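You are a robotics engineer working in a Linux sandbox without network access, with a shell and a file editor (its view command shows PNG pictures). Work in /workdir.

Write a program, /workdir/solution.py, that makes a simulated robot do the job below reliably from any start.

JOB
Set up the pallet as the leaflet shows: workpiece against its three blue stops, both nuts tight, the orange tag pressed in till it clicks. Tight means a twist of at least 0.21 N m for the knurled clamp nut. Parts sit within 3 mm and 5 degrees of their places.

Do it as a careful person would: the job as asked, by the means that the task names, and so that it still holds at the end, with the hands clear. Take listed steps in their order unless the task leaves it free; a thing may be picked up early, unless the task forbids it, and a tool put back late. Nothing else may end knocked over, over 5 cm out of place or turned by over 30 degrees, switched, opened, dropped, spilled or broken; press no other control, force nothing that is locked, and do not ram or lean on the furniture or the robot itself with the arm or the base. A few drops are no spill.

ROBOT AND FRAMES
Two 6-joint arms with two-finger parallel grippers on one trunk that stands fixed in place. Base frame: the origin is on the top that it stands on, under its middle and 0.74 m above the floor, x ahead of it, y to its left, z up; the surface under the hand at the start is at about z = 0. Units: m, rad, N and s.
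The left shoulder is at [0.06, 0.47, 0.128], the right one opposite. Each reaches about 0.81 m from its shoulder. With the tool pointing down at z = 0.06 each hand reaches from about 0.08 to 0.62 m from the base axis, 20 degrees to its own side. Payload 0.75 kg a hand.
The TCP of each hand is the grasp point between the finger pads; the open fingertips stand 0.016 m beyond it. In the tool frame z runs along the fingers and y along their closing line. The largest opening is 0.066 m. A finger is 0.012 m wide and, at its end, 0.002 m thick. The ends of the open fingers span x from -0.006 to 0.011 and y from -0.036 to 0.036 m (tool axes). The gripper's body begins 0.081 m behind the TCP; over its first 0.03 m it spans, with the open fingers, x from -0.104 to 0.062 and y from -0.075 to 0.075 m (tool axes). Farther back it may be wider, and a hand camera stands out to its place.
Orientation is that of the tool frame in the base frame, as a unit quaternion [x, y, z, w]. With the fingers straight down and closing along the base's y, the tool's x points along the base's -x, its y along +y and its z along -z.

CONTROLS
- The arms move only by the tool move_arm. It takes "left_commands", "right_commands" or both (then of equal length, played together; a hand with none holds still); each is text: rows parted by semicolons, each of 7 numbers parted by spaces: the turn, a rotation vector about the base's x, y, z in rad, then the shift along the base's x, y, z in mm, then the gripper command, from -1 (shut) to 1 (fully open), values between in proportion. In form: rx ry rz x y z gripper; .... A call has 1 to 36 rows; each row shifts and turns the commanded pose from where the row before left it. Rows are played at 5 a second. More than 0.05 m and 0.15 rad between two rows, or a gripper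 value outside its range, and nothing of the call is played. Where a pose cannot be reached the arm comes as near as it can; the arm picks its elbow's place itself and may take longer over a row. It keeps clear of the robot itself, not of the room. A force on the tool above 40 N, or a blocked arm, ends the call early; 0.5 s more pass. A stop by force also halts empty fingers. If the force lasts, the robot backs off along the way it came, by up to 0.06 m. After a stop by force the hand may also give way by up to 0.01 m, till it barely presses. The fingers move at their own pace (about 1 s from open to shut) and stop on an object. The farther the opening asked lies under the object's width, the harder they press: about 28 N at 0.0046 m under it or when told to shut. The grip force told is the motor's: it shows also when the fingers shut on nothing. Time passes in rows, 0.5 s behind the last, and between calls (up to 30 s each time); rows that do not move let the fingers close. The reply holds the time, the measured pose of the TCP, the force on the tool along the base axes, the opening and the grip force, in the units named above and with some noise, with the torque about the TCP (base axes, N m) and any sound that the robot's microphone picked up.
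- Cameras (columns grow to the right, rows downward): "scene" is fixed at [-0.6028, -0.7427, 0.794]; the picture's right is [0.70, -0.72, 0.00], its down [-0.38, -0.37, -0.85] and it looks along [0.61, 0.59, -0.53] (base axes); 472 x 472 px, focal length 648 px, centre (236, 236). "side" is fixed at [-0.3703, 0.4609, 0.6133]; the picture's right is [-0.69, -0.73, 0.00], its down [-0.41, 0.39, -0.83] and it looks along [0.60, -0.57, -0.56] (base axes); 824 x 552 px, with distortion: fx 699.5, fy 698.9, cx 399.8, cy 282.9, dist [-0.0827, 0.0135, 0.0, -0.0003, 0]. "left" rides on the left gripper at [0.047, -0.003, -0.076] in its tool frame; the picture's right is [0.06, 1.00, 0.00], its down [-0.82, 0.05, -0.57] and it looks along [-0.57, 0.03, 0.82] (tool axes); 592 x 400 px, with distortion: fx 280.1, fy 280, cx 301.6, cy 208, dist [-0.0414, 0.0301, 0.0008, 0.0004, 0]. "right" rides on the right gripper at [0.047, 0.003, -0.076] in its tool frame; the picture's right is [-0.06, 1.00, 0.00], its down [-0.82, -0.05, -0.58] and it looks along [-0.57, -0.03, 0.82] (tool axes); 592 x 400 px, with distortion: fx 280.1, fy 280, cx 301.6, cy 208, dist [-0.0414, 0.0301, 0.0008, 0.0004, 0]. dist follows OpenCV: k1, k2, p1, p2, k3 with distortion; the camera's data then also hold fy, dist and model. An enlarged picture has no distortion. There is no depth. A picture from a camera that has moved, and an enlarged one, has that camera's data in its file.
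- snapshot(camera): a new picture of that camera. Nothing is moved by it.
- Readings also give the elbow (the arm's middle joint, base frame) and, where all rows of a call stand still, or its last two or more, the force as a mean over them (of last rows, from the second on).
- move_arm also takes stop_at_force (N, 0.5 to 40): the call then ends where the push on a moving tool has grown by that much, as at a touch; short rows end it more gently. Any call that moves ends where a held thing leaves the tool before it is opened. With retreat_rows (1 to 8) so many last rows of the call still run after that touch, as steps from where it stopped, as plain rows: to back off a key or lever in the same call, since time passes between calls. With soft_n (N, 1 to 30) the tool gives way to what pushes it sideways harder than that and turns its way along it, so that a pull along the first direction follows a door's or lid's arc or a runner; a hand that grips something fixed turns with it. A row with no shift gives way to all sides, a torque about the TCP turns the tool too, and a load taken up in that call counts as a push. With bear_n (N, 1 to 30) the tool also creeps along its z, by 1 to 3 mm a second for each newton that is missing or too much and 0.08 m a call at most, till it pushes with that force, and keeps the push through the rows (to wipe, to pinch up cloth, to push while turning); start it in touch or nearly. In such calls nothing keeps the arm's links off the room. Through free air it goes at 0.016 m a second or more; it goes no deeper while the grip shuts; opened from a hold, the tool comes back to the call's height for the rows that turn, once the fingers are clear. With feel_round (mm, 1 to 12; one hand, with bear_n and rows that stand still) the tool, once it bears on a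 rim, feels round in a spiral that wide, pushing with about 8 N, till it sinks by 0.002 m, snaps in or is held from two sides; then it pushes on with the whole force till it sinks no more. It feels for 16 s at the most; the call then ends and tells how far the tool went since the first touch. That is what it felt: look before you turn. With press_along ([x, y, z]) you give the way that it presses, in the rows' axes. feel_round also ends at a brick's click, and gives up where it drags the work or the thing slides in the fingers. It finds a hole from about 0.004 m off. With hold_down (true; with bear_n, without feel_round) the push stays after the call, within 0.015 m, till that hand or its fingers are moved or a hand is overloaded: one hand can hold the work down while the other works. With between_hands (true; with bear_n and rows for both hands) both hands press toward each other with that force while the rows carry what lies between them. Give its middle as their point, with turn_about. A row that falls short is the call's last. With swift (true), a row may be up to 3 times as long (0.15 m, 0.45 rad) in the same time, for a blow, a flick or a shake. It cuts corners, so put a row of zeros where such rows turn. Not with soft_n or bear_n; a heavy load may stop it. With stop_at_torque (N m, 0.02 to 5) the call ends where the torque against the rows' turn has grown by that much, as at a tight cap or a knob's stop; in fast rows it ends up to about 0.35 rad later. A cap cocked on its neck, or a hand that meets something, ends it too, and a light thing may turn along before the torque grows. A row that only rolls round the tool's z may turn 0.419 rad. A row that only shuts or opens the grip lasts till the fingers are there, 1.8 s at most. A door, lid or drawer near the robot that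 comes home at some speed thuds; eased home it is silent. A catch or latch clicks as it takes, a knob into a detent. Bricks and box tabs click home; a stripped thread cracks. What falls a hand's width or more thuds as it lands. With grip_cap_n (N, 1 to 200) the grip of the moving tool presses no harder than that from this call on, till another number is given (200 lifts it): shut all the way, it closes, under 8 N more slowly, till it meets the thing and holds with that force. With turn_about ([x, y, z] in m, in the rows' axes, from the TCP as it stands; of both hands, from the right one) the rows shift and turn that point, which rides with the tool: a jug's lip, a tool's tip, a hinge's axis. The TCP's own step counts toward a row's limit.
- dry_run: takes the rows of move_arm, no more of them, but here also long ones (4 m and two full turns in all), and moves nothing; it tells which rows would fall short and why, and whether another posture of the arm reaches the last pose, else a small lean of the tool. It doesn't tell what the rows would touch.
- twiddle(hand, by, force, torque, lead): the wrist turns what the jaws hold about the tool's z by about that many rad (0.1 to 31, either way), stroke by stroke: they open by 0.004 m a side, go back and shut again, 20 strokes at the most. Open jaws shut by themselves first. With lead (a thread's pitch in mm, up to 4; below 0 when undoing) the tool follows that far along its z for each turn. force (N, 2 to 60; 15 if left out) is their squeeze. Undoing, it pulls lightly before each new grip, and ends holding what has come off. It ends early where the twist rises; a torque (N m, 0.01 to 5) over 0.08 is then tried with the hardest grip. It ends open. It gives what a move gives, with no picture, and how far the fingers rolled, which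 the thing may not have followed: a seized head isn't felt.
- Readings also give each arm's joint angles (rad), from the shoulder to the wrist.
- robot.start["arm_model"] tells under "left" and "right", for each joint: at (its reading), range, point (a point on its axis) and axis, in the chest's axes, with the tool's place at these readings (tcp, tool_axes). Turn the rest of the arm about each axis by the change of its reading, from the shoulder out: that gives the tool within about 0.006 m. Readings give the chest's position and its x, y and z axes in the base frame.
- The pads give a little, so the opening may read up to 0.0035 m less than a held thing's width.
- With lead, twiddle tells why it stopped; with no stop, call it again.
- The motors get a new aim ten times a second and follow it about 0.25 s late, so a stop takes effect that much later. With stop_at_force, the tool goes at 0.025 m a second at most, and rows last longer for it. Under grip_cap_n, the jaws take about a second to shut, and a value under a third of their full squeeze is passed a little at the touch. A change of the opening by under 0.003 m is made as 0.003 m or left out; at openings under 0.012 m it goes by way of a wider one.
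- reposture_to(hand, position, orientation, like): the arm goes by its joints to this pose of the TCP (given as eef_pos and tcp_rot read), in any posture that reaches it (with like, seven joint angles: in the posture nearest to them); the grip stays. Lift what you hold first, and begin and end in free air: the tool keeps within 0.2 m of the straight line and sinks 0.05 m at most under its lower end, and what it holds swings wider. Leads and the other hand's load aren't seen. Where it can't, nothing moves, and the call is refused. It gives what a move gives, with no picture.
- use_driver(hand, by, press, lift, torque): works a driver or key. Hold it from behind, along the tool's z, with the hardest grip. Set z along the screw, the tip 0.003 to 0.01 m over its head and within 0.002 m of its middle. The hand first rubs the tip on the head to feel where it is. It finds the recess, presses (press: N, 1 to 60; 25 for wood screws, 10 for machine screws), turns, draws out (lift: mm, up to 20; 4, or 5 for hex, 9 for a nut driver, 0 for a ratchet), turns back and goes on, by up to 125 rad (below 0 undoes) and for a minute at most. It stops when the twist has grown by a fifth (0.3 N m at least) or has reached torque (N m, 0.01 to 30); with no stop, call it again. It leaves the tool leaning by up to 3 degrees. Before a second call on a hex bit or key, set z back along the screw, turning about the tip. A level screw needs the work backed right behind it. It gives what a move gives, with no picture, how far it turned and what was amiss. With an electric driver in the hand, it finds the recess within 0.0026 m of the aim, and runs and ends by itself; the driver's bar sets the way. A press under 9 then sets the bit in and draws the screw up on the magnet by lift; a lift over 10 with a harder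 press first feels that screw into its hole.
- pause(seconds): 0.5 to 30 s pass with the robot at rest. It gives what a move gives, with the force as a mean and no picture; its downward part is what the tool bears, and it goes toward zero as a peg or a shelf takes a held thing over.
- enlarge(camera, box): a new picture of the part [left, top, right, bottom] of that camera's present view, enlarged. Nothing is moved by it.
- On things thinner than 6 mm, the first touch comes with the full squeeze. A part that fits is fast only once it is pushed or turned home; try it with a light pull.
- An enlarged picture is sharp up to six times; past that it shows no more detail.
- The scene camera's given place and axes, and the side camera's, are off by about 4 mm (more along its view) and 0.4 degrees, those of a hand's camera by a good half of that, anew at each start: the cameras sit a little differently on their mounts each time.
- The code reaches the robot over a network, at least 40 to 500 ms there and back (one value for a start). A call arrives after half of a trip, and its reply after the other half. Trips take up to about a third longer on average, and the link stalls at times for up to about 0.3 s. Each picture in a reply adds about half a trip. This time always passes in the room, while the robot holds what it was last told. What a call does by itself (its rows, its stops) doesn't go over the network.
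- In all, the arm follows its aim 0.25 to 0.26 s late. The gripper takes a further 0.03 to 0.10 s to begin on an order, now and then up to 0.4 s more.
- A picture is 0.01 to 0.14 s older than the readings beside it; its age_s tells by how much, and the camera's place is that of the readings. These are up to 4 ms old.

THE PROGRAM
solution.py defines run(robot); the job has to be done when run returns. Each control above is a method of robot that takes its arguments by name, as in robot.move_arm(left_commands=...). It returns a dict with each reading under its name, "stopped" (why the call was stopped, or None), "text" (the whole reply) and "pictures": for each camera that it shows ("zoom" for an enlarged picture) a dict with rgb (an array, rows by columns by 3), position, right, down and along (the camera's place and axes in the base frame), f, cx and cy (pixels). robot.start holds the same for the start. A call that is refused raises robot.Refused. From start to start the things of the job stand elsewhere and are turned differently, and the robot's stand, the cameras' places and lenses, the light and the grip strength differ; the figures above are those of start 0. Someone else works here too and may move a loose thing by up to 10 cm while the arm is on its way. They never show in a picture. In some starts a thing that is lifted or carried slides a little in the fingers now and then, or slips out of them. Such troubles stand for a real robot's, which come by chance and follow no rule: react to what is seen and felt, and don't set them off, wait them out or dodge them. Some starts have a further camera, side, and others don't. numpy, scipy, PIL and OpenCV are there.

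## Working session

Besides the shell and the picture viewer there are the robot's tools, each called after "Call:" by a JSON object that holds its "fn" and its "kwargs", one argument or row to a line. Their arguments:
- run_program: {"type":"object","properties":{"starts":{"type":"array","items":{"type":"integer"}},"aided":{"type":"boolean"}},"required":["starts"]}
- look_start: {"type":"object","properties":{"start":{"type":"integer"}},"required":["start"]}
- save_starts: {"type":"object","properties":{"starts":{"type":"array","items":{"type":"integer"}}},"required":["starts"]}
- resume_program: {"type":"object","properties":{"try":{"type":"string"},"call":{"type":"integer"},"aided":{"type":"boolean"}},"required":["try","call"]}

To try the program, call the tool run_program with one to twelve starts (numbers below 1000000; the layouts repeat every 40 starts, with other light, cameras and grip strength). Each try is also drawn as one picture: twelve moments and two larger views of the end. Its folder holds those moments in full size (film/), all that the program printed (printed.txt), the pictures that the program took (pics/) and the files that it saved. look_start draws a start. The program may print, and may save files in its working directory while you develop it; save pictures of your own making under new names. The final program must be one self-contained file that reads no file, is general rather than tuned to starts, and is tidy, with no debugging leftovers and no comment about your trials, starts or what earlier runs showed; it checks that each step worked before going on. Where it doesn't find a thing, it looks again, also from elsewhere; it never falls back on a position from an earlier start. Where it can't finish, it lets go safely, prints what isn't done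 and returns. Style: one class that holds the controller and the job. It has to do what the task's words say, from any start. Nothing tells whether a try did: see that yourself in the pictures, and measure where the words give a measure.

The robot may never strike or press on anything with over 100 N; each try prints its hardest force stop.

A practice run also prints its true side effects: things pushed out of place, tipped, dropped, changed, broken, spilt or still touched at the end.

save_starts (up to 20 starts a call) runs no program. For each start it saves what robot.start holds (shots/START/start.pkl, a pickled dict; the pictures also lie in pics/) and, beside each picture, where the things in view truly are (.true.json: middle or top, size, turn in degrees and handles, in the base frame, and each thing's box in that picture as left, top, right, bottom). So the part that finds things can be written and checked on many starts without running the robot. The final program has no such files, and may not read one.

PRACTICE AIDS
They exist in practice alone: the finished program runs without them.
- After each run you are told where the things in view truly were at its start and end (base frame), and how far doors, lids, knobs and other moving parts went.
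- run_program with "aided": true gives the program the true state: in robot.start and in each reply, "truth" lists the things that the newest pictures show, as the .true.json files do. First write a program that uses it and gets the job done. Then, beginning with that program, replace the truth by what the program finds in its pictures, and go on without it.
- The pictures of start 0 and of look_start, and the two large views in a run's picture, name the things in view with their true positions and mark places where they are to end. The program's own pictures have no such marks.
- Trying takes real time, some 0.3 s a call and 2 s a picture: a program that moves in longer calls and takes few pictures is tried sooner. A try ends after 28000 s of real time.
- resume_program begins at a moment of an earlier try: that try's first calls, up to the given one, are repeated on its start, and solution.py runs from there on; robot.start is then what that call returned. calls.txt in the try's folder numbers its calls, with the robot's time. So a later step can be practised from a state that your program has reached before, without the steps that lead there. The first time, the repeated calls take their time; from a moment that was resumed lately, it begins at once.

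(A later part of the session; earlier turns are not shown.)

```bash
cd /workdir; cat src/m9_steps.py
```

```text
    # ------------------------------------------------------------ choosing grasps

    def rate(self, arm, tools, widths, part):
        """What each tool pose costs for its lean and its lack of room; infinite if it can't be."""
        tilt, cost = angle_between(tools[:, :3, 2], -Z), np.full(len(tools), np.inf)
        widths = np.broadcast_to(widths, len(tools))
        for width in np.unique(widths):
            index = np.nonzero((widths == width) & (tilt < 52 * DEG)
                               & (abs(tools[:, 2, 1]) < 0.35))[0]
            room = self.free_room(arm, tools[index], gripping_hand(width), self.things(part), 12.0)
            index, room = index[room > 0.7], room[room > 0.7]
            ease = np.min([self.ease(arm, poses) for poses in (
                tools[index], raised(tools[index], 45), backed(tools[index], 45))], axis=0)
            cost[index] = np.where(ease < 0, np.inf, 0.06 / (abs(ease) + 0.02) + 5 / room + (
                tilt[index] / (25 * DEG)) ** 2 + 10 * abs(tools[index, 2, 1]))
        return cost

    def placing_costs(self, arm, part, step):
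        """For each grasp, what it costs to put the part in its place with it. A grasp that won't
        do is charged for a further handover, the more the less it points along the part."""
        grasps = part.model.grasps
        least = np.full(len(grasps.kinds), np.inf)
        np.minimum.at(least, grasps.kinds, self.rate(
            arm, raised(self.pallet.pose @ step.place, step.drop) @ grasps.poses, grasps.widths, part))
        return grasps.costs + np.minimum(least[grasps.kinds],
                                         DETOUR_COST + 2 * angle_between(grasps.poses[:, :3, 2], -Z))

    def meeting(self, giver, grasps):
        """The cost and the pose of a part at which two hands can both have their grasps on it."""
        frames = pose(Rotation.from_quat(self.dice.normal(size=(6000, 4))).as_matrix(),
                      self.dice.uniform(*MEETING_ROOM, (6000, 3)))
        ease, arms = np.full(len(frames), 0.5), (giver, self.other(giver))
        for arm, grasp in zip(arms, grasps):
            for back in (0, 60):
                ease = np.minimum(ease, self.ease(arm, frames @ backed(grasp, back)))
                frames, ease = frames[ease > 0.08], ease[ease > 0.08]
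        if not len(frames):
            return np.inf, None
        joints = [joints_for(arm.links, frames @ grasp) for arm, grasp in zip(arms, grasps)]
        links = [link_points(arm.links, angles) for arm, angles in zip(arms, joints)]
        cost = 0.2 / ease + (frames[:, 2, 3] - 120) / 150 + abs(np.array(joints)[..., 3]).sum(0) / 3
        cost[norm(links[0][:, None] - links[1][:, :, None], axis=-1).min(axis=(1, 2)) < 130] = np.inf
        for k in np.argsort(cost)[:20]:
            if all(self.free_room(arm, backed(frames[k] @ grasp, [0, 60]), hand_shape(FULL_GAP),
                                  self.things(giver.held), 30.0).min() > 25 for arm, grasp in zip(arms, grasps)):
                return cost[k], frames[k]
        return np.inf, None

    def takeover(self, giver, model, grasp, width, costs):
        """The best way for the other hand to take a part that is held with this grasp."""
        grasps, best = model.grasps, Record(cost=np.inf)
        index = np.nonzero(angle_between(grasps.poses[:, :3, 2], grasp[:3, 2]) > 55 * DEG)[0]
        index = index[np.argsort(costs[index], kind="stable")[:600]]
        room = np.zeros(len(index))
        for own in np.unique(grasps.widths):
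            alike = grasps.widths[index] == own
            room[alike] = room_between(grasps.poses[index[alike]], own, grasp, width)
        index, totals = index[room > 2], (costs[index] + 12 / (room + 1e-6))[room > 2]
        hand = Record(model=hand_shape(round(width)), pose=grasp)
        totals += [6 * hidden(carry(backed(tool, 20), LENS_PLACE), model.points, [hand]).mean()
                   for tool in grasps.poses[index]]
        for k in np.argsort(totals)[:8]:
            if totals[k] + 1 < best.cost:
                cost, frame = self.meeting(giver, (grasp, grasps.poses[index[k]]))
                if totals[k] + cost < best.cost:
                    best = Record(cost=totals[k] + cost, meeting=frame,
                                  grasp=grasps.poses[index[k]], width=grasps.widths[index[k]])
        return best

    def choose_grasp(self, parts, step):
        """The part, arm and grasp that lead to the place most easily, by a handover if need be."""
        model, options = parts[0].model, []
        placing = {arm.name: self.placing_costs(arm, parts[0], step) for arm in self.arms}
        for part in parts:
            for arm in self.arms:
                taking = self.rate(arm, part.pose @ model.grasps.poses, model.grasps.widths, part)
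                taking += self.dice.uniform(0, 0.01 + step.tries, len(taking))
                order = np.argsort(taking)
                for k in order[np.unique(model.grasps.kinds[order], return_index=True)[1]]:
                    options.append(Record(part=part, arm=arm, grasp=model.grasps.poses[k],
                                          width=model.grasps.widths[k], cost=taking[k] + placing[arm.name][k],
                                          taking=taking[k] + model.grasps.costs[k] + HANDOVER_COST))
        best = min(options, key=lambda option: option.cost)
        for option in sorted(options, key=lambda option: option.taking)[:10]:
            costs = placing[self.other(option.arm).name]
            if option.taking + costs.min() + 2 < best.cost:
                option.cost = option.taking + self.takeover(option.arm, model, option.grasp,
                                                            option.width, costs).cost
                best = min(best, option, key=lambda option: option.cost)
        return best if np.isfinite(best.cost) else self.pinch(parts[0])

    def pinch(self, part):
        """A grasp at whatever angle, good enough to lift a part out of a tight spot."""
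        yaw, lean, aside, depth = self.dice.uniform((-np.pi, -0.6, -1, 1.5), (np.pi, 0.6, 1, 6),
                                                    (2500, 4)).T
        model, axis = part.model, X if part.model.flat else Z
        aside *= max(np.ptp(model.points @ axis) / 2 - 5, 0)
        tools = tool_pose(carry(part.pose, model.centre + np.outer(aside, axis)), yaw, lean)
        tools = tools @ shift(np.outer(depth, Z) - FINGERTIP)
        points = self.dice.permutation(model.edges.points)[:900]
        x, y, z = np.moveaxis(carry(inverse(tools) @ part.pose, points) - FINGERTIP, -1, 0)
        between = np.array([abs(x - 1) < 7 - 0.3 * z, abs(x - 1) < 2]) & (z < 0)
        low, high = np.where(between, y, 99).min(axis=2), np.where(between, y, -99).max(axis=2)
        (spans, cores), tools = high - low, tools @ along(Y, (low + high)[0] / 2)
        widths = np.clip(2 * np.round(spans / 2), 8, 60)
        costs = np.array([self.rate(arm, tools, widths, part) for arm in self.arms])
        costs += np.where((cores > 8) & (spans < 61),
                          abs(aside) / 5 + 12 / depth + spans - cores, np.inf)
        if np.isinf(costs.min()):
            self.lose(part)
            self.clutter.append(part)
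            raise Mishap(f"no way to take what looks like a {model.name}")
        arm, k = np.unravel_index(costs.argmin(), costs.shape)
        return Record(part=part, arm=self.arms[arm], grasp=inverse(part.pose) @ tools[k],
                      width=widths[k], cost=np.inf)

    def placement(self, arm, step):
        """The cost of the best way to set the held part in its place, and the part's pose then."""
        places = step.place @ about(Z, np.arange(0, 360, 360 if arm.held.model.flat else 10) * DEG)
        costs = self.rate(arm, raised(self.pallet.pose @ places, step.drop) @ inverse(arm.hold),
                          arm.width, arm.held)
        best = np.argmin(costs + self.dice.uniform(0, 0.01 + step.tries, len(costs)))
        return costs[best], places[best]

    def stance(self, tools, width, part):
        """The arm that is best at one of these tool poses, and that pose."""
        costs = np.array([self.rate(arm, tools, width, part) for arm in self.arms])
        if np.isinf(costs.min()):
            raise Mishap(f"no way to reach the {part.model.name}")
        arm, index = np.unravel_index(costs.argmin(), costs.shape)
        self.park(self.other(self.arms[arm]))
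        return self.arms[arm], tools[index]

    # ------------------------------------------------------------ taking

    def opening(self, arm, tool, width, part):
        """An opening that shares the room round the part between both sides of the fingers."""
        room = self.free_room(arm, tool[None], gripping_hand(width), self.surroundings(arm, part), 12.0)[0]
        return min(width + 7 + np.clip(2 * room - 4, 0, 9), FULL_GAP)

    def grip(self, arm, part, grasp, width, give=5):
        """Brings the open fingers round the part, looking on the way, and shuts them on it."""
        giver = self.other(arm) if self.other(arm).held is part else None
        if giver:
            spread = stiffness([0.05, 0.05, 1e-3, 4, 4, 4], part.pose)
        else:
            spread = stiffness([1e-3, 1e-3, 0.1, 3, 3, 0.1])
        spread += stiffness([9, 9, 9 if part.model.flat else 1e-3, 99, 99, 99], part.pose)
        arm.grip = opening = self.opening(arm, part.pose @ grasp, width, part)
        self.travel(arm, backed(part.pose @ grasp, 55 if giver else 45))
        for back in (20, 0):
            if not self.refit(arm, part, spread):
                if not giver:
                    self.lose(part)
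                raise Mishap(f"the {part.model.name} is not where it was")
            if giver:
                giver.hold = inverse(giver.tool) @ part.pose
            self.glide(arm, backed(part.pose @ grasp, back))
        self.settle(arm, part.pose @ grasp, 0.8)
        self.set_grip(arm, 0)
        LOG('grip', arm.name, part.model.name, width, arm.gap, opening)
        if not max(width - give, 5) < arm.gap < width + 2:
            self.set_grip(arm, opening)
            part.sure = False
            raise Mishap(f"the {part.model.name} is not in the grip")
        arm.held, arm.hold, arm.width = part, inverse(arm.tool) @ part.pose, width
        arm.hold[1, 3] -= carry(arm.hold @ grasp, FINGERTIP)[1]

    def check_hold(self, arm):
        """Sees how the part sits in the fingers. One that has swung or slid is sought there."""
        part = arm.held
        if arm.gap < 5:
            self.lose(part)
            raise Mishap(f"the {part.model.name} has slipped out")
        view = self.look(arm, carry(part.pose, part.model.points))
        spread = stiffness([0.01, 0.02, 0.01, 2, 1.5, 1.5], arm.tool) + stiffness(
            [9, 9, 9 if part.model.flat else 1e-3, 99, 99, 99], part.pose)
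        if not self.refit(arm, part, spread, view):
            view, tips = self.look(arm), arm.tool @ shift(FINGERTIP - 5 * Z)
            guesses = tips @ about(Y, np.arange(-90, 91, 10) * DEG) @ inverse(tips) @ arm.tool @ arm.hold
            part.pose = seek(part.model, guesses, np.array([0.03, 0.03, 0.03, 4, 4, 4]), [view],
                             [view.labels])
            if not self.refit(arm, part, stiffness([0.05, 0.15, 0.05, 3, 2, 3], arm.tool)):
                part.pose = arm.tool @ arm.hold
                self.put_down(arm)
                raise Mishap(f"the {part.model.name} has shifted in the fingers")
        arm.hold = inverse(arm.tool) @ part.pose
        LOG('hold', arm.hold[:3, 3], arm.hold[:3, 2])

    def let_go(self, arm):
        """Opens the fingers, undoes any spring of the arm, and backs out."""
        part, arm.held, tool = arm.held, None, arm.tool
        self.set_grip(arm, self.opening(arm, tool, arm.width, part))
        self.settle(arm, tool, 1.5)
        self.glide(arm, backed(arm.tool, 35), trust=0.5)

    def fetch(self, step):
        """Picks up a part for the step, one that is astray on the pallet first, and tells the
        arm that has it; or None if such a part is in its place already."""
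        for _ in range(6):
            parts = self.find(step.name)
            astray = [part for part in parts if rests_on(part, self.pallet)]
            for part in astray:
                if part.sure and sits_right(step, inverse(self.pallet.pose) @ part.pose):
                    step.part = part
                    return None
            choice = None if all(part.sure for part in astray) else Record(part=astray[0])
            choice = choice or self.choose_grasp(astray or parts, step)
            if not choice.part.sure:
                self.look_closely(heart(choice.part), choice.part)
                continue
            LOG('choice', choice.arm.name, round(choice.cost, 1), choice.grasp[:3, 2:].T, (choice.part.pose @ choice.grasp)[:3, 2:].T)
            arm, makeshift = choice.arm, np.isinf(choice.cost)
            self.park(self.other(arm))
            self.grip(arm, choice.part, choice.grasp, choice.width, 40 if makeshift else 5)
            self.glide(arm, raised(arm.tool, 40), trust=0.5)
            if not makeshift:
                self.check_hold(arm)
                return arm
            self.put_down(arm)
        raise Mishap(f"can't get hold of a {step.name}")

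    def hand_over(self, giver, way):
        part, taker = giver.held, self.other(giver)
        LOG('handover', round(way.cost, 1), way.meeting[:3, 3], way.grasp[:3, 2:].T)
        self.park(taker)
        self.travel(giver, way.meeting @ inverse(giver.hold))
        self.check_hold(giver)
        self.grip(taker, part, way.grasp, way.width)
        self.let_go(giver)
        self.park(giver)
        self.check_hold(taker)
        return taker

    def put_down(self, arm):
        """Sets what the hand holds down on a free spot of the bench, and sees how it lies."""
        part, hand, things = arm.held, hand_shape(FULL_GAP), self.things(arm.held)
        low = arm.tool if arm.tool[2, 2] < -np.cos(40 * DEG) else swung(arm.tool, -Z)
        height = low[2, 3] + 2 - min(lowest(hand, low), lowest(part.model, low @ arm.hold))
        spots = self.dice.uniform((20, -380, -np.pi), (340, 380, np.pi), (1200, 3))
        tools = pose(about(Z, spots[:, 2])[:, :3, :3] @ low[:3, :3], at_height(spots[:, :2], height))
        room = np.min([clearance(hand, tools, things, 45.0), 150 * self.ease(arm, tools),
                       clearance(part.model, tools @ arm.hold, things, 45.0),
                       150 * self.ease(arm, raised(tools, 50))], axis=0)
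        tool = tools[room.argmax()]
        LOG('putdown', tool[:3, 3], room.max())
        self.park(self.other(arm))
        self.travel(arm, raised(tool, 45))
        with suppress(Mishap):
            self.glide(arm, tool, pace=0.2, trust=0, stop_at_force=12)
        self.let_go(arm)
        self.look_closely(carry(tool, FINGERTIP), part)

    # ------------------------------------------------------------ fitting

    def hover(self, arm, place, rim, offset=np.zeros(3)):
        """Brings the held part to just above the rim; tells the tool's pose at the part's place."""
        lead_in = -rim * Z * (rim == 12)
        for height in (7, 3):
            seat = carry(self.pallet_as_seen(arm) @ place, lead_in)
            goal = shift(seat + offset - carry(arm.held.pose, lead_in)) @ arm.tool
            self.settle(arm, raised(goal, rim + height), height / 6)
        return goal

    def bring(self, arm, place, rim):
        """Carries the held part high over its place, looks, and brings it down upright."""
        self.park(self.other(arm))
        self.travel(arm, raised(self.pallet.pose @ place @ inverse(arm.hold),
                                max(rim + 35, STUD_TOP + 15 - place[2, 3])))
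        self.check_hold(arm)
        goal = self.pallet_as_seen(arm) @ place @ inverse(arm.hold)
        if norm(step_between(arm.tool, goal)[:3]) > 8 * DEG:
            raise Mishap(f"the {arm.held.model.name} has swung in the fingers")
        self.travel(arm, raised(goal, rim + 14))

    def probe(self, arm, touch):
        """Pushes down lightly from the touch for as long as it gives; tells how deep that went."""
        aim = -1.0
        for _ in range(4):
            before = arm.tool[2, 3]
            self.bear(arm, raised(touch, aim), 7)
            depth = (touch - arm.tool)[2, 3]
            LOG('peck', arm.held.model.name, (arm.tool - touch)[:3, 3], self.reply[arm.name + "_ft_force"])
            if depth > 5.5 or before - arm.tool[2, 3] < 1.2:
                break
            aim = -depth - 0.5
        return depth

    def insert(self, arm, step, place):
        """Gets the held part into its hole or onto its stud, trying a little aside if it balks."""
        self.bring(arm, place, step.rim)
        for aside in ((0, 0), (0, 0), (1, 0), (-1, 0), (0, 1), (0, -1)):
            goal = self.hover(arm, place, step.rim, arm.tool[:3, :2] @ aside * [1, 1, 0])
            if self.probe(arm, raised(goal, step.rim)) > min(5.5, step.rim - step.drop - 2):
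                self.glide(arm, raised(goal, step.drop), pace=0.2, trust=0)
                self.check_hold(arm)
                LOG('down', (arm.tool - goal)[:3, 3], angle_between(arm.held.pose[:3, 2], Z) / DEG, self.reply[arm.name + "_ft_force"])
                if arm.held.pose[2, 2] > np.cos(10 * DEG) and (
                        arm.held.pose - self.pallet.pose @ place)[2, 3] < step.rim - 3:
                    return
                break
            self.glide(arm, raised(goal, step.rim + 8), trust=0.5)
            self.check_hold(arm)
            if arm.held.pose[2, 2] < np.cos(4 * DEG):
                break
        raise Mishap(f"the {step.name} won't go in")

    def lay_in(self, arm, place):
        """Lowers the workpiece beside its stops, slides it against them and sets it on the pads."""
        inward = self.pallet.pose[:3, :3] @ [-1, 1, 0]
        self.bring(arm, shift([3, -3, 0]) @ place, 18)
        goal = shift(3 * inward) @ self.hover(arm, shift([3, -3, 0]) @ place, 0)
        self.glide(arm, raised(shift(2.5 * inward) @ goal, 1.5), pace=0.1, trust=0)
        self.glide(arm, raised(shift(2.5 * inward) @ goal, -2), pace=0.1, trust=0)

    def inspect(self, arm, part, step, above=0.0):
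        """The pose, in the pallet's frame, of a part that should be so far above its place."""
        pallet = self.pallet_as_seen(arm)
        part.pose = raised(pallet @ step.place, above)
        loose = [1e-3, 1e-3, 0.05, 2, 2, 0.3] if part.model.flat else [0.01, 0.01, 1e-3, 0.3, 0.3, 3]
        if not self.refit(arm, part, stiffness(loose, part.pose)):
            self.lose(part)
            raise Mishap(f"the {step.name} is not in its place")
        found = inverse(pallet) @ part.pose
        part.pose = self.pallet.pose @ found
        LOG('misfit', step.name, step_between(step.place, found) * [57, 57, 57, 1, 1, 1])
        return found

    def height_of(self, step):
        return (step.part.pose - self.pallet.pose @ step.place)[2, 3]

    def fit_part(self, step):
        arm = next((arm for arm in self.arms if arm.held), None) or self.fetch(step)
        if arm is None:
            return
        for _ in range(3):
            cost, place = self.placement(arm, step)
            if cost < 7:
                break
            way = self.takeover(arm, arm.held.model, inverse(arm.hold), arm.width,
                                self.placing_costs(self.other(arm), arm.held, step))
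            if cost <= way.cost + HANDOVER_COST:
                break
            arm = self.hand_over(arm, way)
            cost = np.inf
        if np.isinf(cost):
            self.put_down(arm)
            raise Mishap(f"no way to fit the {step.name} as it was held")
        part = arm.held
        LOG('placing', arm.name, round(cost, 1), (self.pallet.pose @ place @ inverse(arm.hold))[:3, :3:2].T)
        self.clicked = False
        if step.name == "workpiece":
            self.lay_in(arm, place)
        else:
            self.insert(arm, step, place)
        self.let_go(arm)
        if not sits_right(step, self.inspect(arm, part, step, step.proud)):
            part.sure = False
            raise Mishap(f"the {step.name} does not sit right")
        step.part = part

    def swing_room(self, arm, part):
        """Tool poses over the nut, from the start to the end of the longest stroke there is
        room for."""
        joints = np.tile(joints_for(arm.links, tool_pose(carry(part.pose, 22 * Z), 0)), (29, 1))
        joints[:, 5] = np.linspace(-2.7, 2.7, 29) * arm.plain.mirror
        tools = forward(arm.links, joints)
        free = np.min([self.free_room(arm, raised(tools, -lower), hand_shape(40), self.things(part), 5.0)
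                       for lower in (0, (part.pose[2, 3] - PALLET_TOP) - 55)], axis=0) > 3
        free &= clearance(hand_shape(40), tools, self.tall_things()) > 12
        return max(np.split(tools[free], np.nonzero(np.diff(np.nonzero(free)[0]) > 1)[0] + 1), key=len)

    def tighten(self, step):
        """Runs the nut down its stud stroke by stroke, till it takes the full torque."""
        part = step.part
        arm, tools = max(((arm, self.swing_room(arm, part)) for arm in self.arms[::-1]),
                         key=lambda way: len(way[1]))
        if len(tools) < 6:
            raise Mishap("no room to turn the nut")
        stroke = (len(tools) - 1) * 5.4 / 28
        LOG('stroke', arm.name, stroke)
        self.park(self.other(arm))
        arm.grip = 40
        self.travel(arm, raised(tools[0], 20))
        twists = [0.0]
        while len(twists) < 80 / stroke:
            self.inspect(arm, part, step, self.height_of(step))
            over = pose(tools[0, :3, :3], carry(part.pose, 22 * Z))
            if angle_between(arm.tool[:3, 2], -Z) > 1.5 * DEG or arm.tool[2, 3] > over[2, 3] + 5:
                self.glide(arm, over)
            self.settle(arm, over, 1.0)
            start = arm.joints[5]
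            twists.append(self.turn_nut(arm, stroke, snug=twists[-1] > 0.18))
            self.set_grip(arm, 40)
            turned_by = (arm.joints[5] - start) * arm.plain.mirror
            part.pose = raised(part.pose, -min(THREAD_LEAD * turned_by, max(self.height_of(step), 0)))
            if twists[-1] > AMPLE_TWIST or sorted(twists)[-2] > LEAST_TWIST:
                self.glide(arm, backed(arm.tool, 30), trust=0.5)
                if self.inspect(arm, part, step, self.height_of(step))[2, 3] < step.place[2, 3] + 2:
                    return
                raise Mishap("the nut binds before it is down")
            self.settle(arm, over, 2.0)
            self.roll(arm, -turned_by)
        raise Mishap("the nut won't come tight")

    def turn_nut(self, arm, stroke, snug):
        """One stroke: swift while the nut runs free, then in small steps till the twist is ample
        or the fingers slide off. Tells the greatest twist."""
        self.set_grip(arm, 0)
        if arm.gap < 20:
            raise Mishap("the nut is not in the grip")
        start, end, most = arm.tool, arm.joints[5] * arm.plain.mirror + stroke, 0.0
        if not snug:
            self.send(arm, [raised(arm.command, -THREAD_LEAD * stroke)])
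            try:
                self.roll(arm, stroke, stop_at_torque=0.15)
            except Mishap:
                LOG('snug', self.reply['stopped'])
                if "torque" not in self.reply["stopped"]:
                    raise
        for _ in range(14):
            if (most > AMPLE_TWIST or arm.joints[5] * arm.plain.mirror > end - 0.08
                    or norm((arm.tool - start)[:2, 3]) > 8):
                break
            self.roll(arm, 0.1)
            most = max(most, -np.dot(self.reply[arm.name + "_ft_torque"], arm.reading[:3, 2]))
            LOG('twist', round(-np.dot(self.reply[arm.name + "_ft_torque"], arm.reading[:3, 2]), 2), arm.joints[5].round(3), (arm.tool - start)[:3, 3], self.reply[arm.name + "_ft_force"], round(arm.gap, 1))
        return most

    def press_home(self, step):
        """Pushes on the tag with shut fingers, harder and harder, till it clicks."""
        part = step.part
        yaw, lean = grid(np.arange(0, 360, 15), (-20, -10, 0, 10, 20)).T * DEG
        tips = shift([-3.5, 0, -FINGERTIP[2]])
        arm, tool = self.stance(tool_pose(carry(part.pose, 14 * Z), yaw, lean) @ tips, 16, part)
        arm.grip = 23
        self.travel(arm, raised(tool, 30))
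        self.inspect(arm, part, step, self.height_of(step))
        touch = pose(tool[:3, :3], carry(part.pose, 14 * Z)) @ tips
        self.set_grip(arm, 0)
        self.glide(arm, raised(touch, 8))
        self.settle(arm, raised(touch, 3), 1.0)
        for force in (16, 22, 28, 34):
            self.bear(arm, touch, force)
            LOG('press', force, (arm.tool - touch)[:3, 3], self.reply[arm.name + "_ft_force"], extra(self.reply))
            if self.clicked:
                break
        self.glide(arm, raised(touch, 30), trust=0.5)
        self.set_grip(arm, 23)
        if self.inspect(arm, part, step)[2, 3] > 4.5 or not self.clicked:
            raise Mishap("the tag won't click home")

    # ------------------------------------------------------------ the job

    def recover(self):
        """Gets the hands back into free air, and sees what they still hold."""
        self.read(self.robot.pause(seconds=1))
        if all(arm.held for arm in self.arms):
            self.let_go(self.arms[0])
        for arm in sorted(self.arms, key=lambda arm: bool(arm.held)):
            if not arm.held and arm.grip < arm.gap - 3:
                self.set_grip(arm, min(arm.gap + 8, FULL_GAP))
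            goal = raised(arm.tool, 45) if arm.held else backed(arm.tool, 45)
            hand, things = hand_shape(round(arm.gap)), self.surroundings(arm, arm.held)
            near = min(clearance(hand, arm.tool, things, 30.0)[0], lowest(hand, arm.tool) - 30) < 30
            if near and self.ease(arm, goal) > -0.1 and clearance(hand, goal, things)[0] > 0:
                self.glide(arm, goal)
            if arm.held:
                self.check_hold(arm)
            else:
                self.park(arm)

    def carry_out(self, step):
        if not self.parts:
            self.survey()
        if step.part is None:
            self.fit_part(step)
        if step.name == "nut":
            self.tighten(step)
        if step.name == "tag":
            self.press_home(step)
        step.done = True

    def work(self):
        """Does the steps in their order, each till it has worked or its tries are used up."""
        while step := next((step for step in self.steps if not step.done), None):
            try:
                self.carry_out(step)
                MARK(self, 'done ' + step.name)
            except Mishap as mishap:
                print(f"{step.name}: {mishap}")
                MARK(self, 'mishap ' + str(mishap))
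                step.tries += 1
                try:
                    self.recover()
                except Mishap as further:
                    print(f"{step.name}: {further}")
                if step.tries == TRIES_PER_STEP:
                    break
        for arm in self.arms:
            if arm.held:
                with suppress(Mishap):
                    self.put_down(arm)
            with suppress(Mishap):
                self.park(arm)
        undone = [step.name for step in self.steps if not step.done]
        print("Not done: " + ", ".join(undone) if undone else "The pallet is set up.")
```

```bash
cd /workdir; cat src/m1_geom.py src/m3_things.py src/m6_find.py
```

```text
"""Set up a grid pallet as its leaflet shows, with two arms and their hand cameras.

Lengths are in millimetres and angles in radians. Poses are 4 x 4 matrices; most helpers also
take stacks of them.
"""
from contextlib import suppress
from functools import lru_cache
from types import SimpleNamespace as Record

import cv2
import numpy as np
from scipy.optimize import least_squares
from scipy.spatial import ConvexHull
from scipy.spatial.transform import Rotation

DEG = np.pi / 180
X, Y, Z = np.eye(3)
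norm = np.linalg.norm


class Mishap(Exception):
    """Something did not go as it was meant to; the step may be tried again."""


# ---------------------------------------------------------------- poses

def pose(rotation, position):
    shape = np.broadcast_shapes(np.shape(rotation)[:-2], np.shape(position)[:-1])
    result = np.tile(np.eye(4), shape + (1, 1))
    result[..., :3, :3], result[..., :3, 3] = rotation, position
    return result


def shift(vector):
    return pose(np.eye(3), vector)


def turn(vector):
    rotation = Rotation.from_rotvec(np.reshape(vector, (-1, 3))).as_matrix()
    return pose(rotation.reshape(np.shape(vector) + (3,)), np.zeros(3))


def about(axis, angle):
    return turn(np.multiply.outer(angle, axis))


def along(axis, length):
    return shift(np.multiply.outer(length, axis))


def inverse(frame):
    back = np.swapaxes(frame[..., :3, :3], -1, -2)
    return pose(back, -(back @ frame[..., :3, 3:])[..., 0])


def carry(frame, points):
    """One point or rows of points, taken from the frame's axes into the outer ones."""
    if np.ndim(points) == 1:
        return frame[..., :3, :3] @ points + frame[..., :3, 3]
    return points @ np.swapaxes(frame[..., :3, :3], -1, -2) + frame[..., None, :3, 3]


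def nudged(frame, step):
    """The frame, turned about its origin by step[:3] and shifted by step[3:], in outer axes."""
    return pose(turn(step[..., :3])[..., :3, :3] @ frame[..., :3, :3],
                frame[..., :3, 3] + step[..., 3:])


def step_between(start, end):
    """The step for which nudged(start, step) is end."""
    rotation = end[..., :3, :3] @ np.swapaxes(start[..., :3, :3], -1, -2)
    vector = Rotation.from_matrix(rotation.reshape(-1, 3, 3)).as_rotvec()
    return np.concatenate([vector.reshape(rotation.shape[:-1]),
                           end[..., :3, 3] - start[..., :3, 3]], axis=-1)


def raised(frame, height):
    return along(Z, height) @ frame


def backed(tool, length):
    return tool @ along(Z, -np.asarray(length))


def unit(vector):
    return vector / (norm(vector, axis=-1, keepdims=True) + 1e-12)


def angle_between(a, b):
    return np.arctan2(norm(np.cross(a, b), axis=-1), np.sum(a * b, axis=-1))


def swung(frame, direction):
    """The frame, turned about its origin the shortest way till its z runs in the direction."""
    axis = frame[:3, 2]
    return nudged(frame, np.r_[unit(np.cross(axis, direction)) * angle_between(axis, direction),
                               0, 0, 0])


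def levelled(frame, height):
    return raised(swung(frame, Z), height - frame[2, 3])


def straight(start, end, count):
    """Poses evenly spread from one to the other, both included."""
    return nudged(start, np.outer(np.linspace(0, 1, count), step_between(start, end)))


def tool_pose(position, yaw, lean=0.0):
    """Fingers down and the camera looking toward yaw; a lean above 0 lifts the camera."""
    return shift(position) @ about(Z, yaw) @ about(Y, np.pi + np.asarray(lean))


def grid(*ranges):
    """All combinations of the given values, one to a row."""
    return np.stack(np.meshgrid(*ranges, indexing="ij"), axis=-1).reshape(-1, len(ranges))


# ---------------------------------------------------------------- the arms

ELBOW_OFFSET, UPPER_ARM, FOREARM, WRIST_TO_TCP = 59.55, 300.0, 300.0, 199.8
JOINT_STIFFNESS = np.array([43, 265, 227, 10, 37, 10]) * 1000.0
FAULT_SPREAD = np.repeat([0.015, 0.05, 0.003, 3.5, 0.002, 1.7], 3)


def linkage(mirror, faults=np.zeros(18)):
    """An arm whose six joints, base and camera mount are off by the faults."""
    return Record(mirror=mirror, offsets=faults[..., :6],
                  base=nudged(shift([60, -470 * mirror, 128]), faults[..., 6:12]),
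                  mount=nudged(np.eye(4), faults[..., 12:18]))


def link_poses(links, joints):
    """Poses of the upper arm, the forearm, the wrist and the tool."""
    waist, shoulder, elbow, roll, pitch, spin = np.moveaxis(joints + links.offsets, -1, 0)
    upper = links.base @ about(Z, links.mirror * waist) @ about(Y, shoulder)
    fore = upper @ shift([ELBOW_OFFSET, 0, UPPER_ARM]) @ about(Y, elbow)
    wrist = fore @ along(Z, FOREARM) @ about(Z, links.mirror * roll) @ about(Y, pitch)
    return upper, fore, wrist, wrist @ about(Z, links.mirror * spin) @ along(Z, WRIST_TO_TCP)


def forward(links, joints):
    return link_poses(links, joints)[3]


def joints_for(links, tool):
    """Joint angles for a tool pose, elbow up and wrist bent down; a far pose stretches the arm."""
    tool = inverse(links.base) @ tool
    wrist = tool[..., :3, 3] - tool[..., :3, 2] * WRIST_TO_TCP
    upper, bend = np.hypot(ELBOW_OFFSET, UPPER_ARM), np.arctan2(ELBOW_OFFSET, UPPER_ARM)
    reach = np.clip(norm(wrist, axis=-1), 50, upper + FOREARM - 0.1)
    waist = np.arctan2(wrist[..., 1], wrist[..., 0])
    shoulder = (np.arctan2(norm(wrist[..., :2], axis=-1), wrist[..., 2]) - bend
                - np.arccos((upper ** 2 + reach ** 2 - FOREARM ** 2) / (2 * upper * reach)))
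    elbow = np.pi + bend - np.arccos((upper ** 2 + FOREARM ** 2 - reach ** 2)
                                     / (2 * upper * FOREARM))
    rest = about(Y, -shoulder - elbow) @ about(Z, -waist) @ tool
    return np.stack([links.mirror * waist, shoulder, elbow,
                     links.mirror * np.arctan2(rest[..., 1, 2], rest[..., 0, 2]),
                     np.arccos(np.clip(rest[..., 2, 2], -1, 1)),
                     links.mirror * np.arctan2(rest[..., 2, 1], -rest[..., 2, 0])],
                    axis=-1) - links.offsets


def aim_for(links, joints, way=0):
    """The pose to command so that the soft joints, turning that way, come to rest as wanted."""
    upper, fore, hand = np.sin(np.cumsum(joints[[1, 2, 4]] + [0.2, -0.2, 0]))
    sag = np.array([0, 12 * upper + 11 * fore + hand, 9 * fore + 3 * hand, 0, 3 * hand, 0])
    friction = np.array([5, 4, 3.5, 1.4, 1.8, 5]) + 0.35 * abs(sag)
    return forward(links, joints + (way * friction - sag) / 1000)


def lead_for(links, joints, force):
    """How far the joints' aims must run ahead for the tool to push with just this force."""
    tools = forward(links, joints + 1e-3 * np.eye(7, 6))
    return (tools[:6, :3, 3] - tools[6, :3, 3]) / 1e-3 @ force / JOINT_STIFFNESS


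def calibrate(arms):
    """Gives each arm the linkage that its sightings of the pallet show, and tells the move that
    takes the pallet from where it was assumed to where it truly is."""
    spread = np.r_[FAULT_SPREAD, FAULT_SPREAD, 0, 0, 0.1, 30, 30, 0]
    records = [list(map(np.array, zip(*arm.sightings))) for arm in arms]

    def misses(scaled):
        values, result = scaled * spread, [scaled]
        for arm, faults, record in zip(arms, values[:36].reshape(2, 18), records):
            arm.links = linkage(arm.links.mirror, faults)
            joints, cameras, weights = record
            errors = step_between(forward(arm.links, joints) @ arm.links.mount @ arm.lens,
                                  nudged(np.eye(4), values[36:]) @ cameras)
            result.append(np.einsum("kij,kj->ki", weights, errors).ravel())
        return np.concatenate(result)

    best = least_squares(misses, np.zeros(42), loss="soft_l1", f_scale=2.5, ftol=1e-4).x
    misses(best)
    return nudged(np.eye(4), best[36:] * spread[36:])


# ---------------------------------------------------------------- the things of the job

PALLET_TOP, PITCH, STUD_TOP = 24.0, 30.0, 70.0
FINGERTIP, LENS_PLACE = np.array([2.0, 0.0, 16.0]), np.array([47.0, 2.9, -75.7])
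PALLET_ROWS = ("o.ooo.o", "..S.S..", "..o.o..", ".o.o.o.", "o.o.o.o")  # hole, plug or stud


def site(column, row):
    return np.array([(column - 4) * PITCH, (row - 3) * PITCH])


def pallet_shape():
    pieces, marks = [slab(METAL, rounded(220, 160, 8), -PALLET_TOP, 0)], []
    for row, signs in enumerate(PALLET_ROWS, 1):
        for column, sign in enumerate(signs, 1):
            centre = site(column, row)
            if sign == "S":
                pieces += [turned(BLACK, [(5, 0), (5, STUD_TOP - 1), (4, STUD_TOP)], centre),
                           turned(OTHER, [(8.5, 0), (8.5, 8)], centre)]
            elif sign == "o":
                marks.append(mark(DIM, circle(5.6, centre), 0, trust=0.2))
            else:
                marks.append(mark(BROWN, circle(5.35, centre), 0, trust=2.0))
    plugs = np.array([face.corners.mean(axis=0) for face in marks if face.colour == BROWN])
    return shape("pallet", pieces, marks, 2.0, colour=METAL, plugs=plugs, height=PALLET_TOP)


def tray_shapes():
    holes = np.delete(grid((-69, -23, 23, 69), (-46, 0, 46)), 9, axis=0)
    rack = shape("pin tray", [slab(CREAM, rounded(180, 134, 6), -21, 0)],
                 [mark(OTHER, circle(5.4, centre), 0) for centre in holes], 2.0,
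                 colour=CREAM, height=21.0, holes=holes)
    tray = shape("clamp tray", [slab(CREAM, rounded(230, 150, 6), -13, 0)], (), 2.0,
                 colour=CREAM, height=13.0)
    return rack, tray


def grasp_table(model, holds):
    """Tool poses in a part's frame. A hold gives a point, the part's width there and how far
    the fingertips reach past the point. Grasps of one kind differ only by a spin of the part."""
    spins = about(Z, np.arange(0, 360, 180 if model.flat else 15) * DEG)
    own, rows = Record(model=model, pose=np.eye(4)), []
    for point, width, depth in holds:
        leaning = about(Y, np.arange(0, 360, 10) * DEG) @ shift(depth * Z - FINGERTIP)
        for tool in leaning[clearance(hand_shape(width + 2), shift(point) @ leaning, [own]) > 0.3]:
            end_on = abs(unit(carry(tool, LENS_PLACE))[2]) ** 16 * (not model.flat)
            rows += [(shift(point) @ spin @ tool, width, 6 / depth + 2 * end_on,
                      len(rows) + k * model.flat)
                     for k, spin in enumerate(spins)]
    return Record(**dict(zip(("poses", "widths", "costs", "kinds"), map(np.array, zip(*rows)))))


def part_shape(name, colour, pieces, holds, marks=(), flat=False):
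    """A loose part. Its origin is the middle of its seat, and its z points up once it is fitted.
    It is sought in each way that it may rest, about the heart of its main piece."""
    heart = pieces[0].centre
    angles = grid(np.arange(0, 360, 30), [0] if flat else [55, 90])
    angles = np.vstack([angles] + [[(0, 0), (0, 180)]] * (not flat)) * DEG
    rests = about(Z, angles[:, 0]) @ about(Y, angles[:, 1]) @ shift(-heart)
    reverse = shift(heart) @ about(Z if flat else Y, np.pi) @ shift(-heart)
    model = shape(name, pieces, marks, colour=colour, heart=heart, rests=rests, reverse=reverse,
                  flat=flat)
    model.grasps = grasp_table(model, holds)
    return model


def part_shapes():
    def shank(colour=METAL):
        return disc(colour, 5, -12, 0, 0.8)

    sphere = [(8 * np.cos(a), 24 + 8 * np.sin(a)) for a in np.linspace(-80, 80, 9) * DEG]
    nose = np.array([(-40, -11), (28, -11), (38, -6), (38, 6), (28, 11), (-40, 11)])
    block = rounded(100, 58, 3)
    by_shank = (-7.5 * Z, 10, 4)
    return {model.name: model for model in (
        part_shape("workpiece", METAL,
                   [slab(METAL, block, 23, 24, 0, 1), slab(OTHER, block, 0, 23, 1)],
                   [((x, 0, 14), 58, 8) for x in (0, -8, 8)],
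                   [mark(OTHER, rounded(40, 29, 5, (-22, 7)), 24),
                    mark(OTHER, circle(12, (26, 7)), 24)], flat=True),
        part_shape("strap", BROWN, [slab(BROWN, nose, 0, 12, 0.8, 0.8)],
                   [((x, 0, 7), 22, 4.5) for x in (0, -8, 8, -16, 16, -24, 22)],
                   [mark(OTHER, circle(6.3), 12), mark(OTHER, circle(5.3, (-30, 0)), 12)], flat=True),
        part_shape("stop pin", BLUE, [disc(BLUE, 8, 0, 32, 0.4, 2), shank()],
                   [(height * Z, 16, depth) for height, depth in ((22, 9), (24, 5), (8, 5))]
                   + [by_shank]),
        part_shape("rest pad", RED,
                   [disc(RED, 10, 0, 11, 0.4, 0.8), disc(METAL, 9, 11, 14, 0, 0.6), shank()],
                   [(7 * Z, 20, 4.5), by_shank]),
        part_shape("datum ball", GREEN, [disc(GREEN, 8, 0, 12, 0.4, 0.6), disc(OTHER, 3.5, 12, 17),
                                         turned(CHROME, sphere), shank()],
                   [(7.5 * Z, 16, 5), by_shank]),
        part_shape("tag", ORANGE, [disc(ORANGE, 10, 0, 14, 0.4, 1.5), shank(ORANGE)],
                   [(8 * Z, 20, 4.5), by_shank]),
        part_shape("heel post", BLACK,
                   [disc(BLACK, 9, 0, 38, 0.4, 0.6), disc(METAL, 4, 38, 47, 0, 1.5), shank()],
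                   [(height * Z, 18, depth) for height, depth in ((28, 9), (29, 5), (9, 5))]),
        part_shape("nut", BLACK, [disc(BLACK, 14.9, 6, 18, 0.8, 1), disc(BLACK, 10, 0, 6)],
                   [(12 * Z, 30, 6)], [mark(OTHER, circle(6), 18, trust=0.3)]),
        part_shape("washer", METAL, [disc(METAL, 13, 4.5, 5, 0, 0.5), disc(OTHER, 13, 0, 4.5, 0.5)],
                   [(3 * Z, 26, 1.5), (2.5 * Z, 26, 6)], [mark(OTHER, circle(5.8), 5, trust=0.3)]))}


# The leaflet's steps in their order. Each has a part and its place in the pallet's frame, and how
# far above that place the part meets its hole or stud, is let go, and then comes to rest.
STEPS = [Record(name=name, place=shift([*site(*hole), height]) @ about(Z, spin * DEG), rim=rim,
                drop=drop, proud=proud)
         for name, holes, height, spin, rim, drop, proud in (
             ("rest pad", [(4, 4), (3, 3), (5, 3)], 0, 0, 12, 0, 0),
             ("stop pin", [(3, 5), (5, 5), (2, 4)], 0, 0, 12, 0, 0),
             ("datum ball", [(7, 5), (1, 1)], 0, 0, 12, 0, 0),
             ("heel post", [(5, 1), (3, 1)], 0, 0, 12, 0, 0),
             ("workpiece", [(4 - 2 / PITCH, 3 + 23 / PITCH)], 14, 0, 0, 0, 0),
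             ("strap", [(5, 2), (3, 2)], 38, 90, 32, 0, 0),
             ("washer", [(5, 2), (3, 2)], 50, 0, 20, 6, 0),
             ("nut", [(5, 2), (3, 2)], 55, 0, 15, 9, 9),
             ("tag", [(7, 1)], 0, 0, 12, 3, 2)) for hole in holes]


def sits_right(step, frame):
    """Whether a part with this pose in the pallet's frame is as it should be once let go."""
    x, y, z = (frame - step.place)[:3, 3]
    tilt = angle_between(frame[:3, 2], Z)
    spin = angle_between(frame[:3, 0], step.place[:3, 0]) * (step.name in ("workpiece", "strap"))
    if step.name == "workpiece" and max(x + 7 * spin, 30 * spin - y) > 0.7:
        return False
    return np.hypot(x, y) < 2.5 and z < step.proud + 2.2 and max(tilt, spin) < 3.5 * DEG


# ---------------------------------------------------------------- finding things

BENCH = np.array([[-120, -450], [450, 450]])
DEBUG = []


def heart(thing):
    return carry(thing.pose, thing.model.heart)


def colour_cloud(colour, views, labels, heights, things=()):
    """Points in free space that some view shows in this colour."""
    dice, points = np.random.default_rng(0), []
    for view, picture in zip(views, labels):
        pixels = np.argwhere(picture == colour)[:, ::-1]
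        pixels = pixels[dice.permutation(len(pixels))[:2500]]
        rays = np.c_[(pixels - view.centre) / view.focal, np.ones(len(pixels))] @ view.pose[:3, :3].T
        depth = (dice.uniform(*heights, len(rays)) - view.pose[2, 3]) / np.minimum(rays[:, 2], -1e-3)
        points.append((view.pose[:3, 3] + rays * depth[:, None])[depth < 450])
    points = np.vstack(points)
    points = points[np.all((points[:, :2] > BENCH[0]) & (points[:, :2] < BENCH[1]), axis=1)]
    for thing in things:
        points = points[distance_to(thing.model.pieces, carry(inverse(thing.pose), points)) > 3]
    return points


def votes_for(colour, points, views, labels):
    """How many views speak for this colour at each point; none if there is no clear majority."""
    found = np.array([labels_at(view, picture, points) for view, picture in zip(views, labels)])
    votes = EVIDENCE[colour, found].sum(axis=0)
    return votes * (votes > 0.2 * np.sum(found != HIDDEN, axis=0))


def views_on(point, views, things, count=7):
    """The numbers of the views that show the point largest."""
    sizes = [view.focal / norm(point - view.pose[:3, 3])
             * (labels_at(view, view.labels, point) != HIDDEN) for view in views]
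    return [k for k in np.argsort(sizes)[::-1]
            if sizes[k] > 0.55 and not hidden(views[k].pose[:3, 3], point[None], things)[0]][:count]


def find_board(model, views, guesses, reach):
    """A tray or the easel, level and near one of the guesses."""
    board = Record(model=model, pose=seek(model, guesses, np.array([0, 0, 0.2, reach, reach, 0]),
                                          views, [view.labels for view in views], 10, 100))
    fit(views, [board], [(board, board.pose, stiffness([1e-4, 1e-4, 0.02, 3, 3, 0.01]))])
    return board


def find_leaflet(views):
    guesses = shift(grid([320, 360], np.arange(-150, 151, 50), [0]))
    leaflet = find_board(leaflet_shape(), views, guesses, 20)
    return leaflet if agreement(leaflet, views, [view.labels for view in views]) > 0 else None


def find_tray(model, side, views):
    labels = [view.labels for view in views]
    points = colour_cloud(CREAM, views, labels, [model.height] * 2)
    points = points[(points[:, 1] * side > 60) & (points[:, 0] < 350)]
    points = points[votes_for(CREAM, points, views, labels) >= 2]
    if len(points) < 100:
        return None
    middle = np.percentile(points, [10, 90], axis=0).mean(axis=0)
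    return find_board(model, views, shift(middle) @ about(Z, np.arange(0, 180, 20) * DEG), 15)


def unexplained(view, things):
    """The view's labels, with the bare metal and paper of the things shown as mere background
    and all else of them as hidden."""
    labels = view.labels.copy()
    for thing in things:
        pieces = thing.model.pieces
        if thing.model.name in ("pallet", "leaflet"):
            labels[covered(view, thing.pose, pieces[:1], 0.006) & (view.labels == METAL)] = TABLE
            pieces = pieces[1:] + [face for face in thing.model.marks if face.colour != TABLE]
        if not thing.model.name.endswith("tray"):
            labels[covered(view, thing.pose, pieces, 0.006)] = HIDDEN
    return labels


def examine(model, guesses, spread, views, labels, others):
    """The part that fits the views best near the guesses: upright, upside down or aslant."""
    spread = np.array(spread)
    first, found = seek(model, guesses, spread, views, labels), []
    upright = swung(first @ shift(model.heart), Z) @ shift(-model.heart)
    cases = [(upright, 0, 0.1), (upright @ model.reverse, 0, 0.1 if model.flat else 0.0)]
    if abs(first[2, 2]) < np.cos(10 * DEG):
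        cases += [(first, 1, 0.0), (first @ model.reverse, 1, 0.0)]
    for guess, aslant, bonus in cases:
        free = np.array([aslant, aslant, 1, 1, 1, 1])
        part = Record(model=model, pose=seek(model, guess, spread * free / 3, views, labels, 4, 100))
        fit(views, [part], [(part, part.pose, stiffness(free * np.repeat([0.1, 2], 3) + 1e-3))],
            others, (5, 3, 2))
        part.score = match(model, part.pose[None], views, labels)[0][0]
        part.agreement = agreement(part, views, labels)
        part.merit = part.support + part.agreement + bonus
        found.append(part)
    return max(found, key=lambda part: part.merit)


def find_parts(models, views, known):
    """Loose parts of the given shapes, each of which is listed as often as it is missing."""
    labels, parts = [unexplained(view, known) for view in views], []
    for colour in (BROWN, BLUE, RED, GREEN, ORANGE, BLACK, METAL):
        missing = [model for model in models if model.colour == colour]
        points = colour_cloud(colour, views, labels, (2, 50), known) if missing else []
        spare = 8
        while missing and len(points) and spare > 0:
            votes = votes_for(colour, points, views, labels)
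            near = norm(points - points[votes.argmax()], axis=1) < 14
            if votes.max() < 1.5:
                break
            place, points = points[near & (votes > 0.7 * votes.max())].mean(axis=0), points[~near]
            index, found = views_on(place, views, known), []
            for model in {model.name: model for model in missing if len(index) > 1}.values():
                part = examine(model, shift(place) @ model.rests, [0.2] * 3 + [model.radius / 5] * 3,
                               [views[k] for k in index], [labels[k] for k in index], known + parts)
                DEBUG.append(part)
                part.ok = False
                if part.agreement > 0 and part.support > 0.4 and part.merit > 0.8 and min(
                        lowest(model, part.pose), clearance(model, part.pose, [
                            thing for thing in known + parts if thing.model.name != "pin tray"])) > -5:
                    found.append(part)
            spare -= 0.2 if len(index) < 2 else not found
            if found:
                parts.append(max(found, key=lambda part: part.score * part.support))
                parts[-1].ok = True
                del missing[[model.name for model in missing].index(parts[-1].model.name)]
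                for view, picture in zip(views, labels):
                    picture[covered(view, parts[-1].pose, parts[-1].model.pieces, 0.006)] = HIDDEN
    return parts


def rests_on(part, board):
    under = carry(inverse(board.pose), heart(part)) * [1, 1, 0] - 5 * Z
    return distance_to(board.model.pieces[:1], under) < 0


def rested(part, boards):
    """The part's pose, set to the height at which it rests: on the bench, on a board, with its
    shank in a hole of it or on one of its pegs."""
    if part.model.name == "washer" and part.pose[2, 2] < 0:
        part.pose = part.pose @ part.model.reverse
    levels, low = [0.0], lowest(part.model, part.pose)
    for board in boards:
        if rests_on(part, board):
            levels += [board.model.height + offset for offset in (0, -12, 8)]
    miss = min((level - low for level in levels), key=abs)
    return raised(part.pose, miss * (abs(miss) < 3.5))
```

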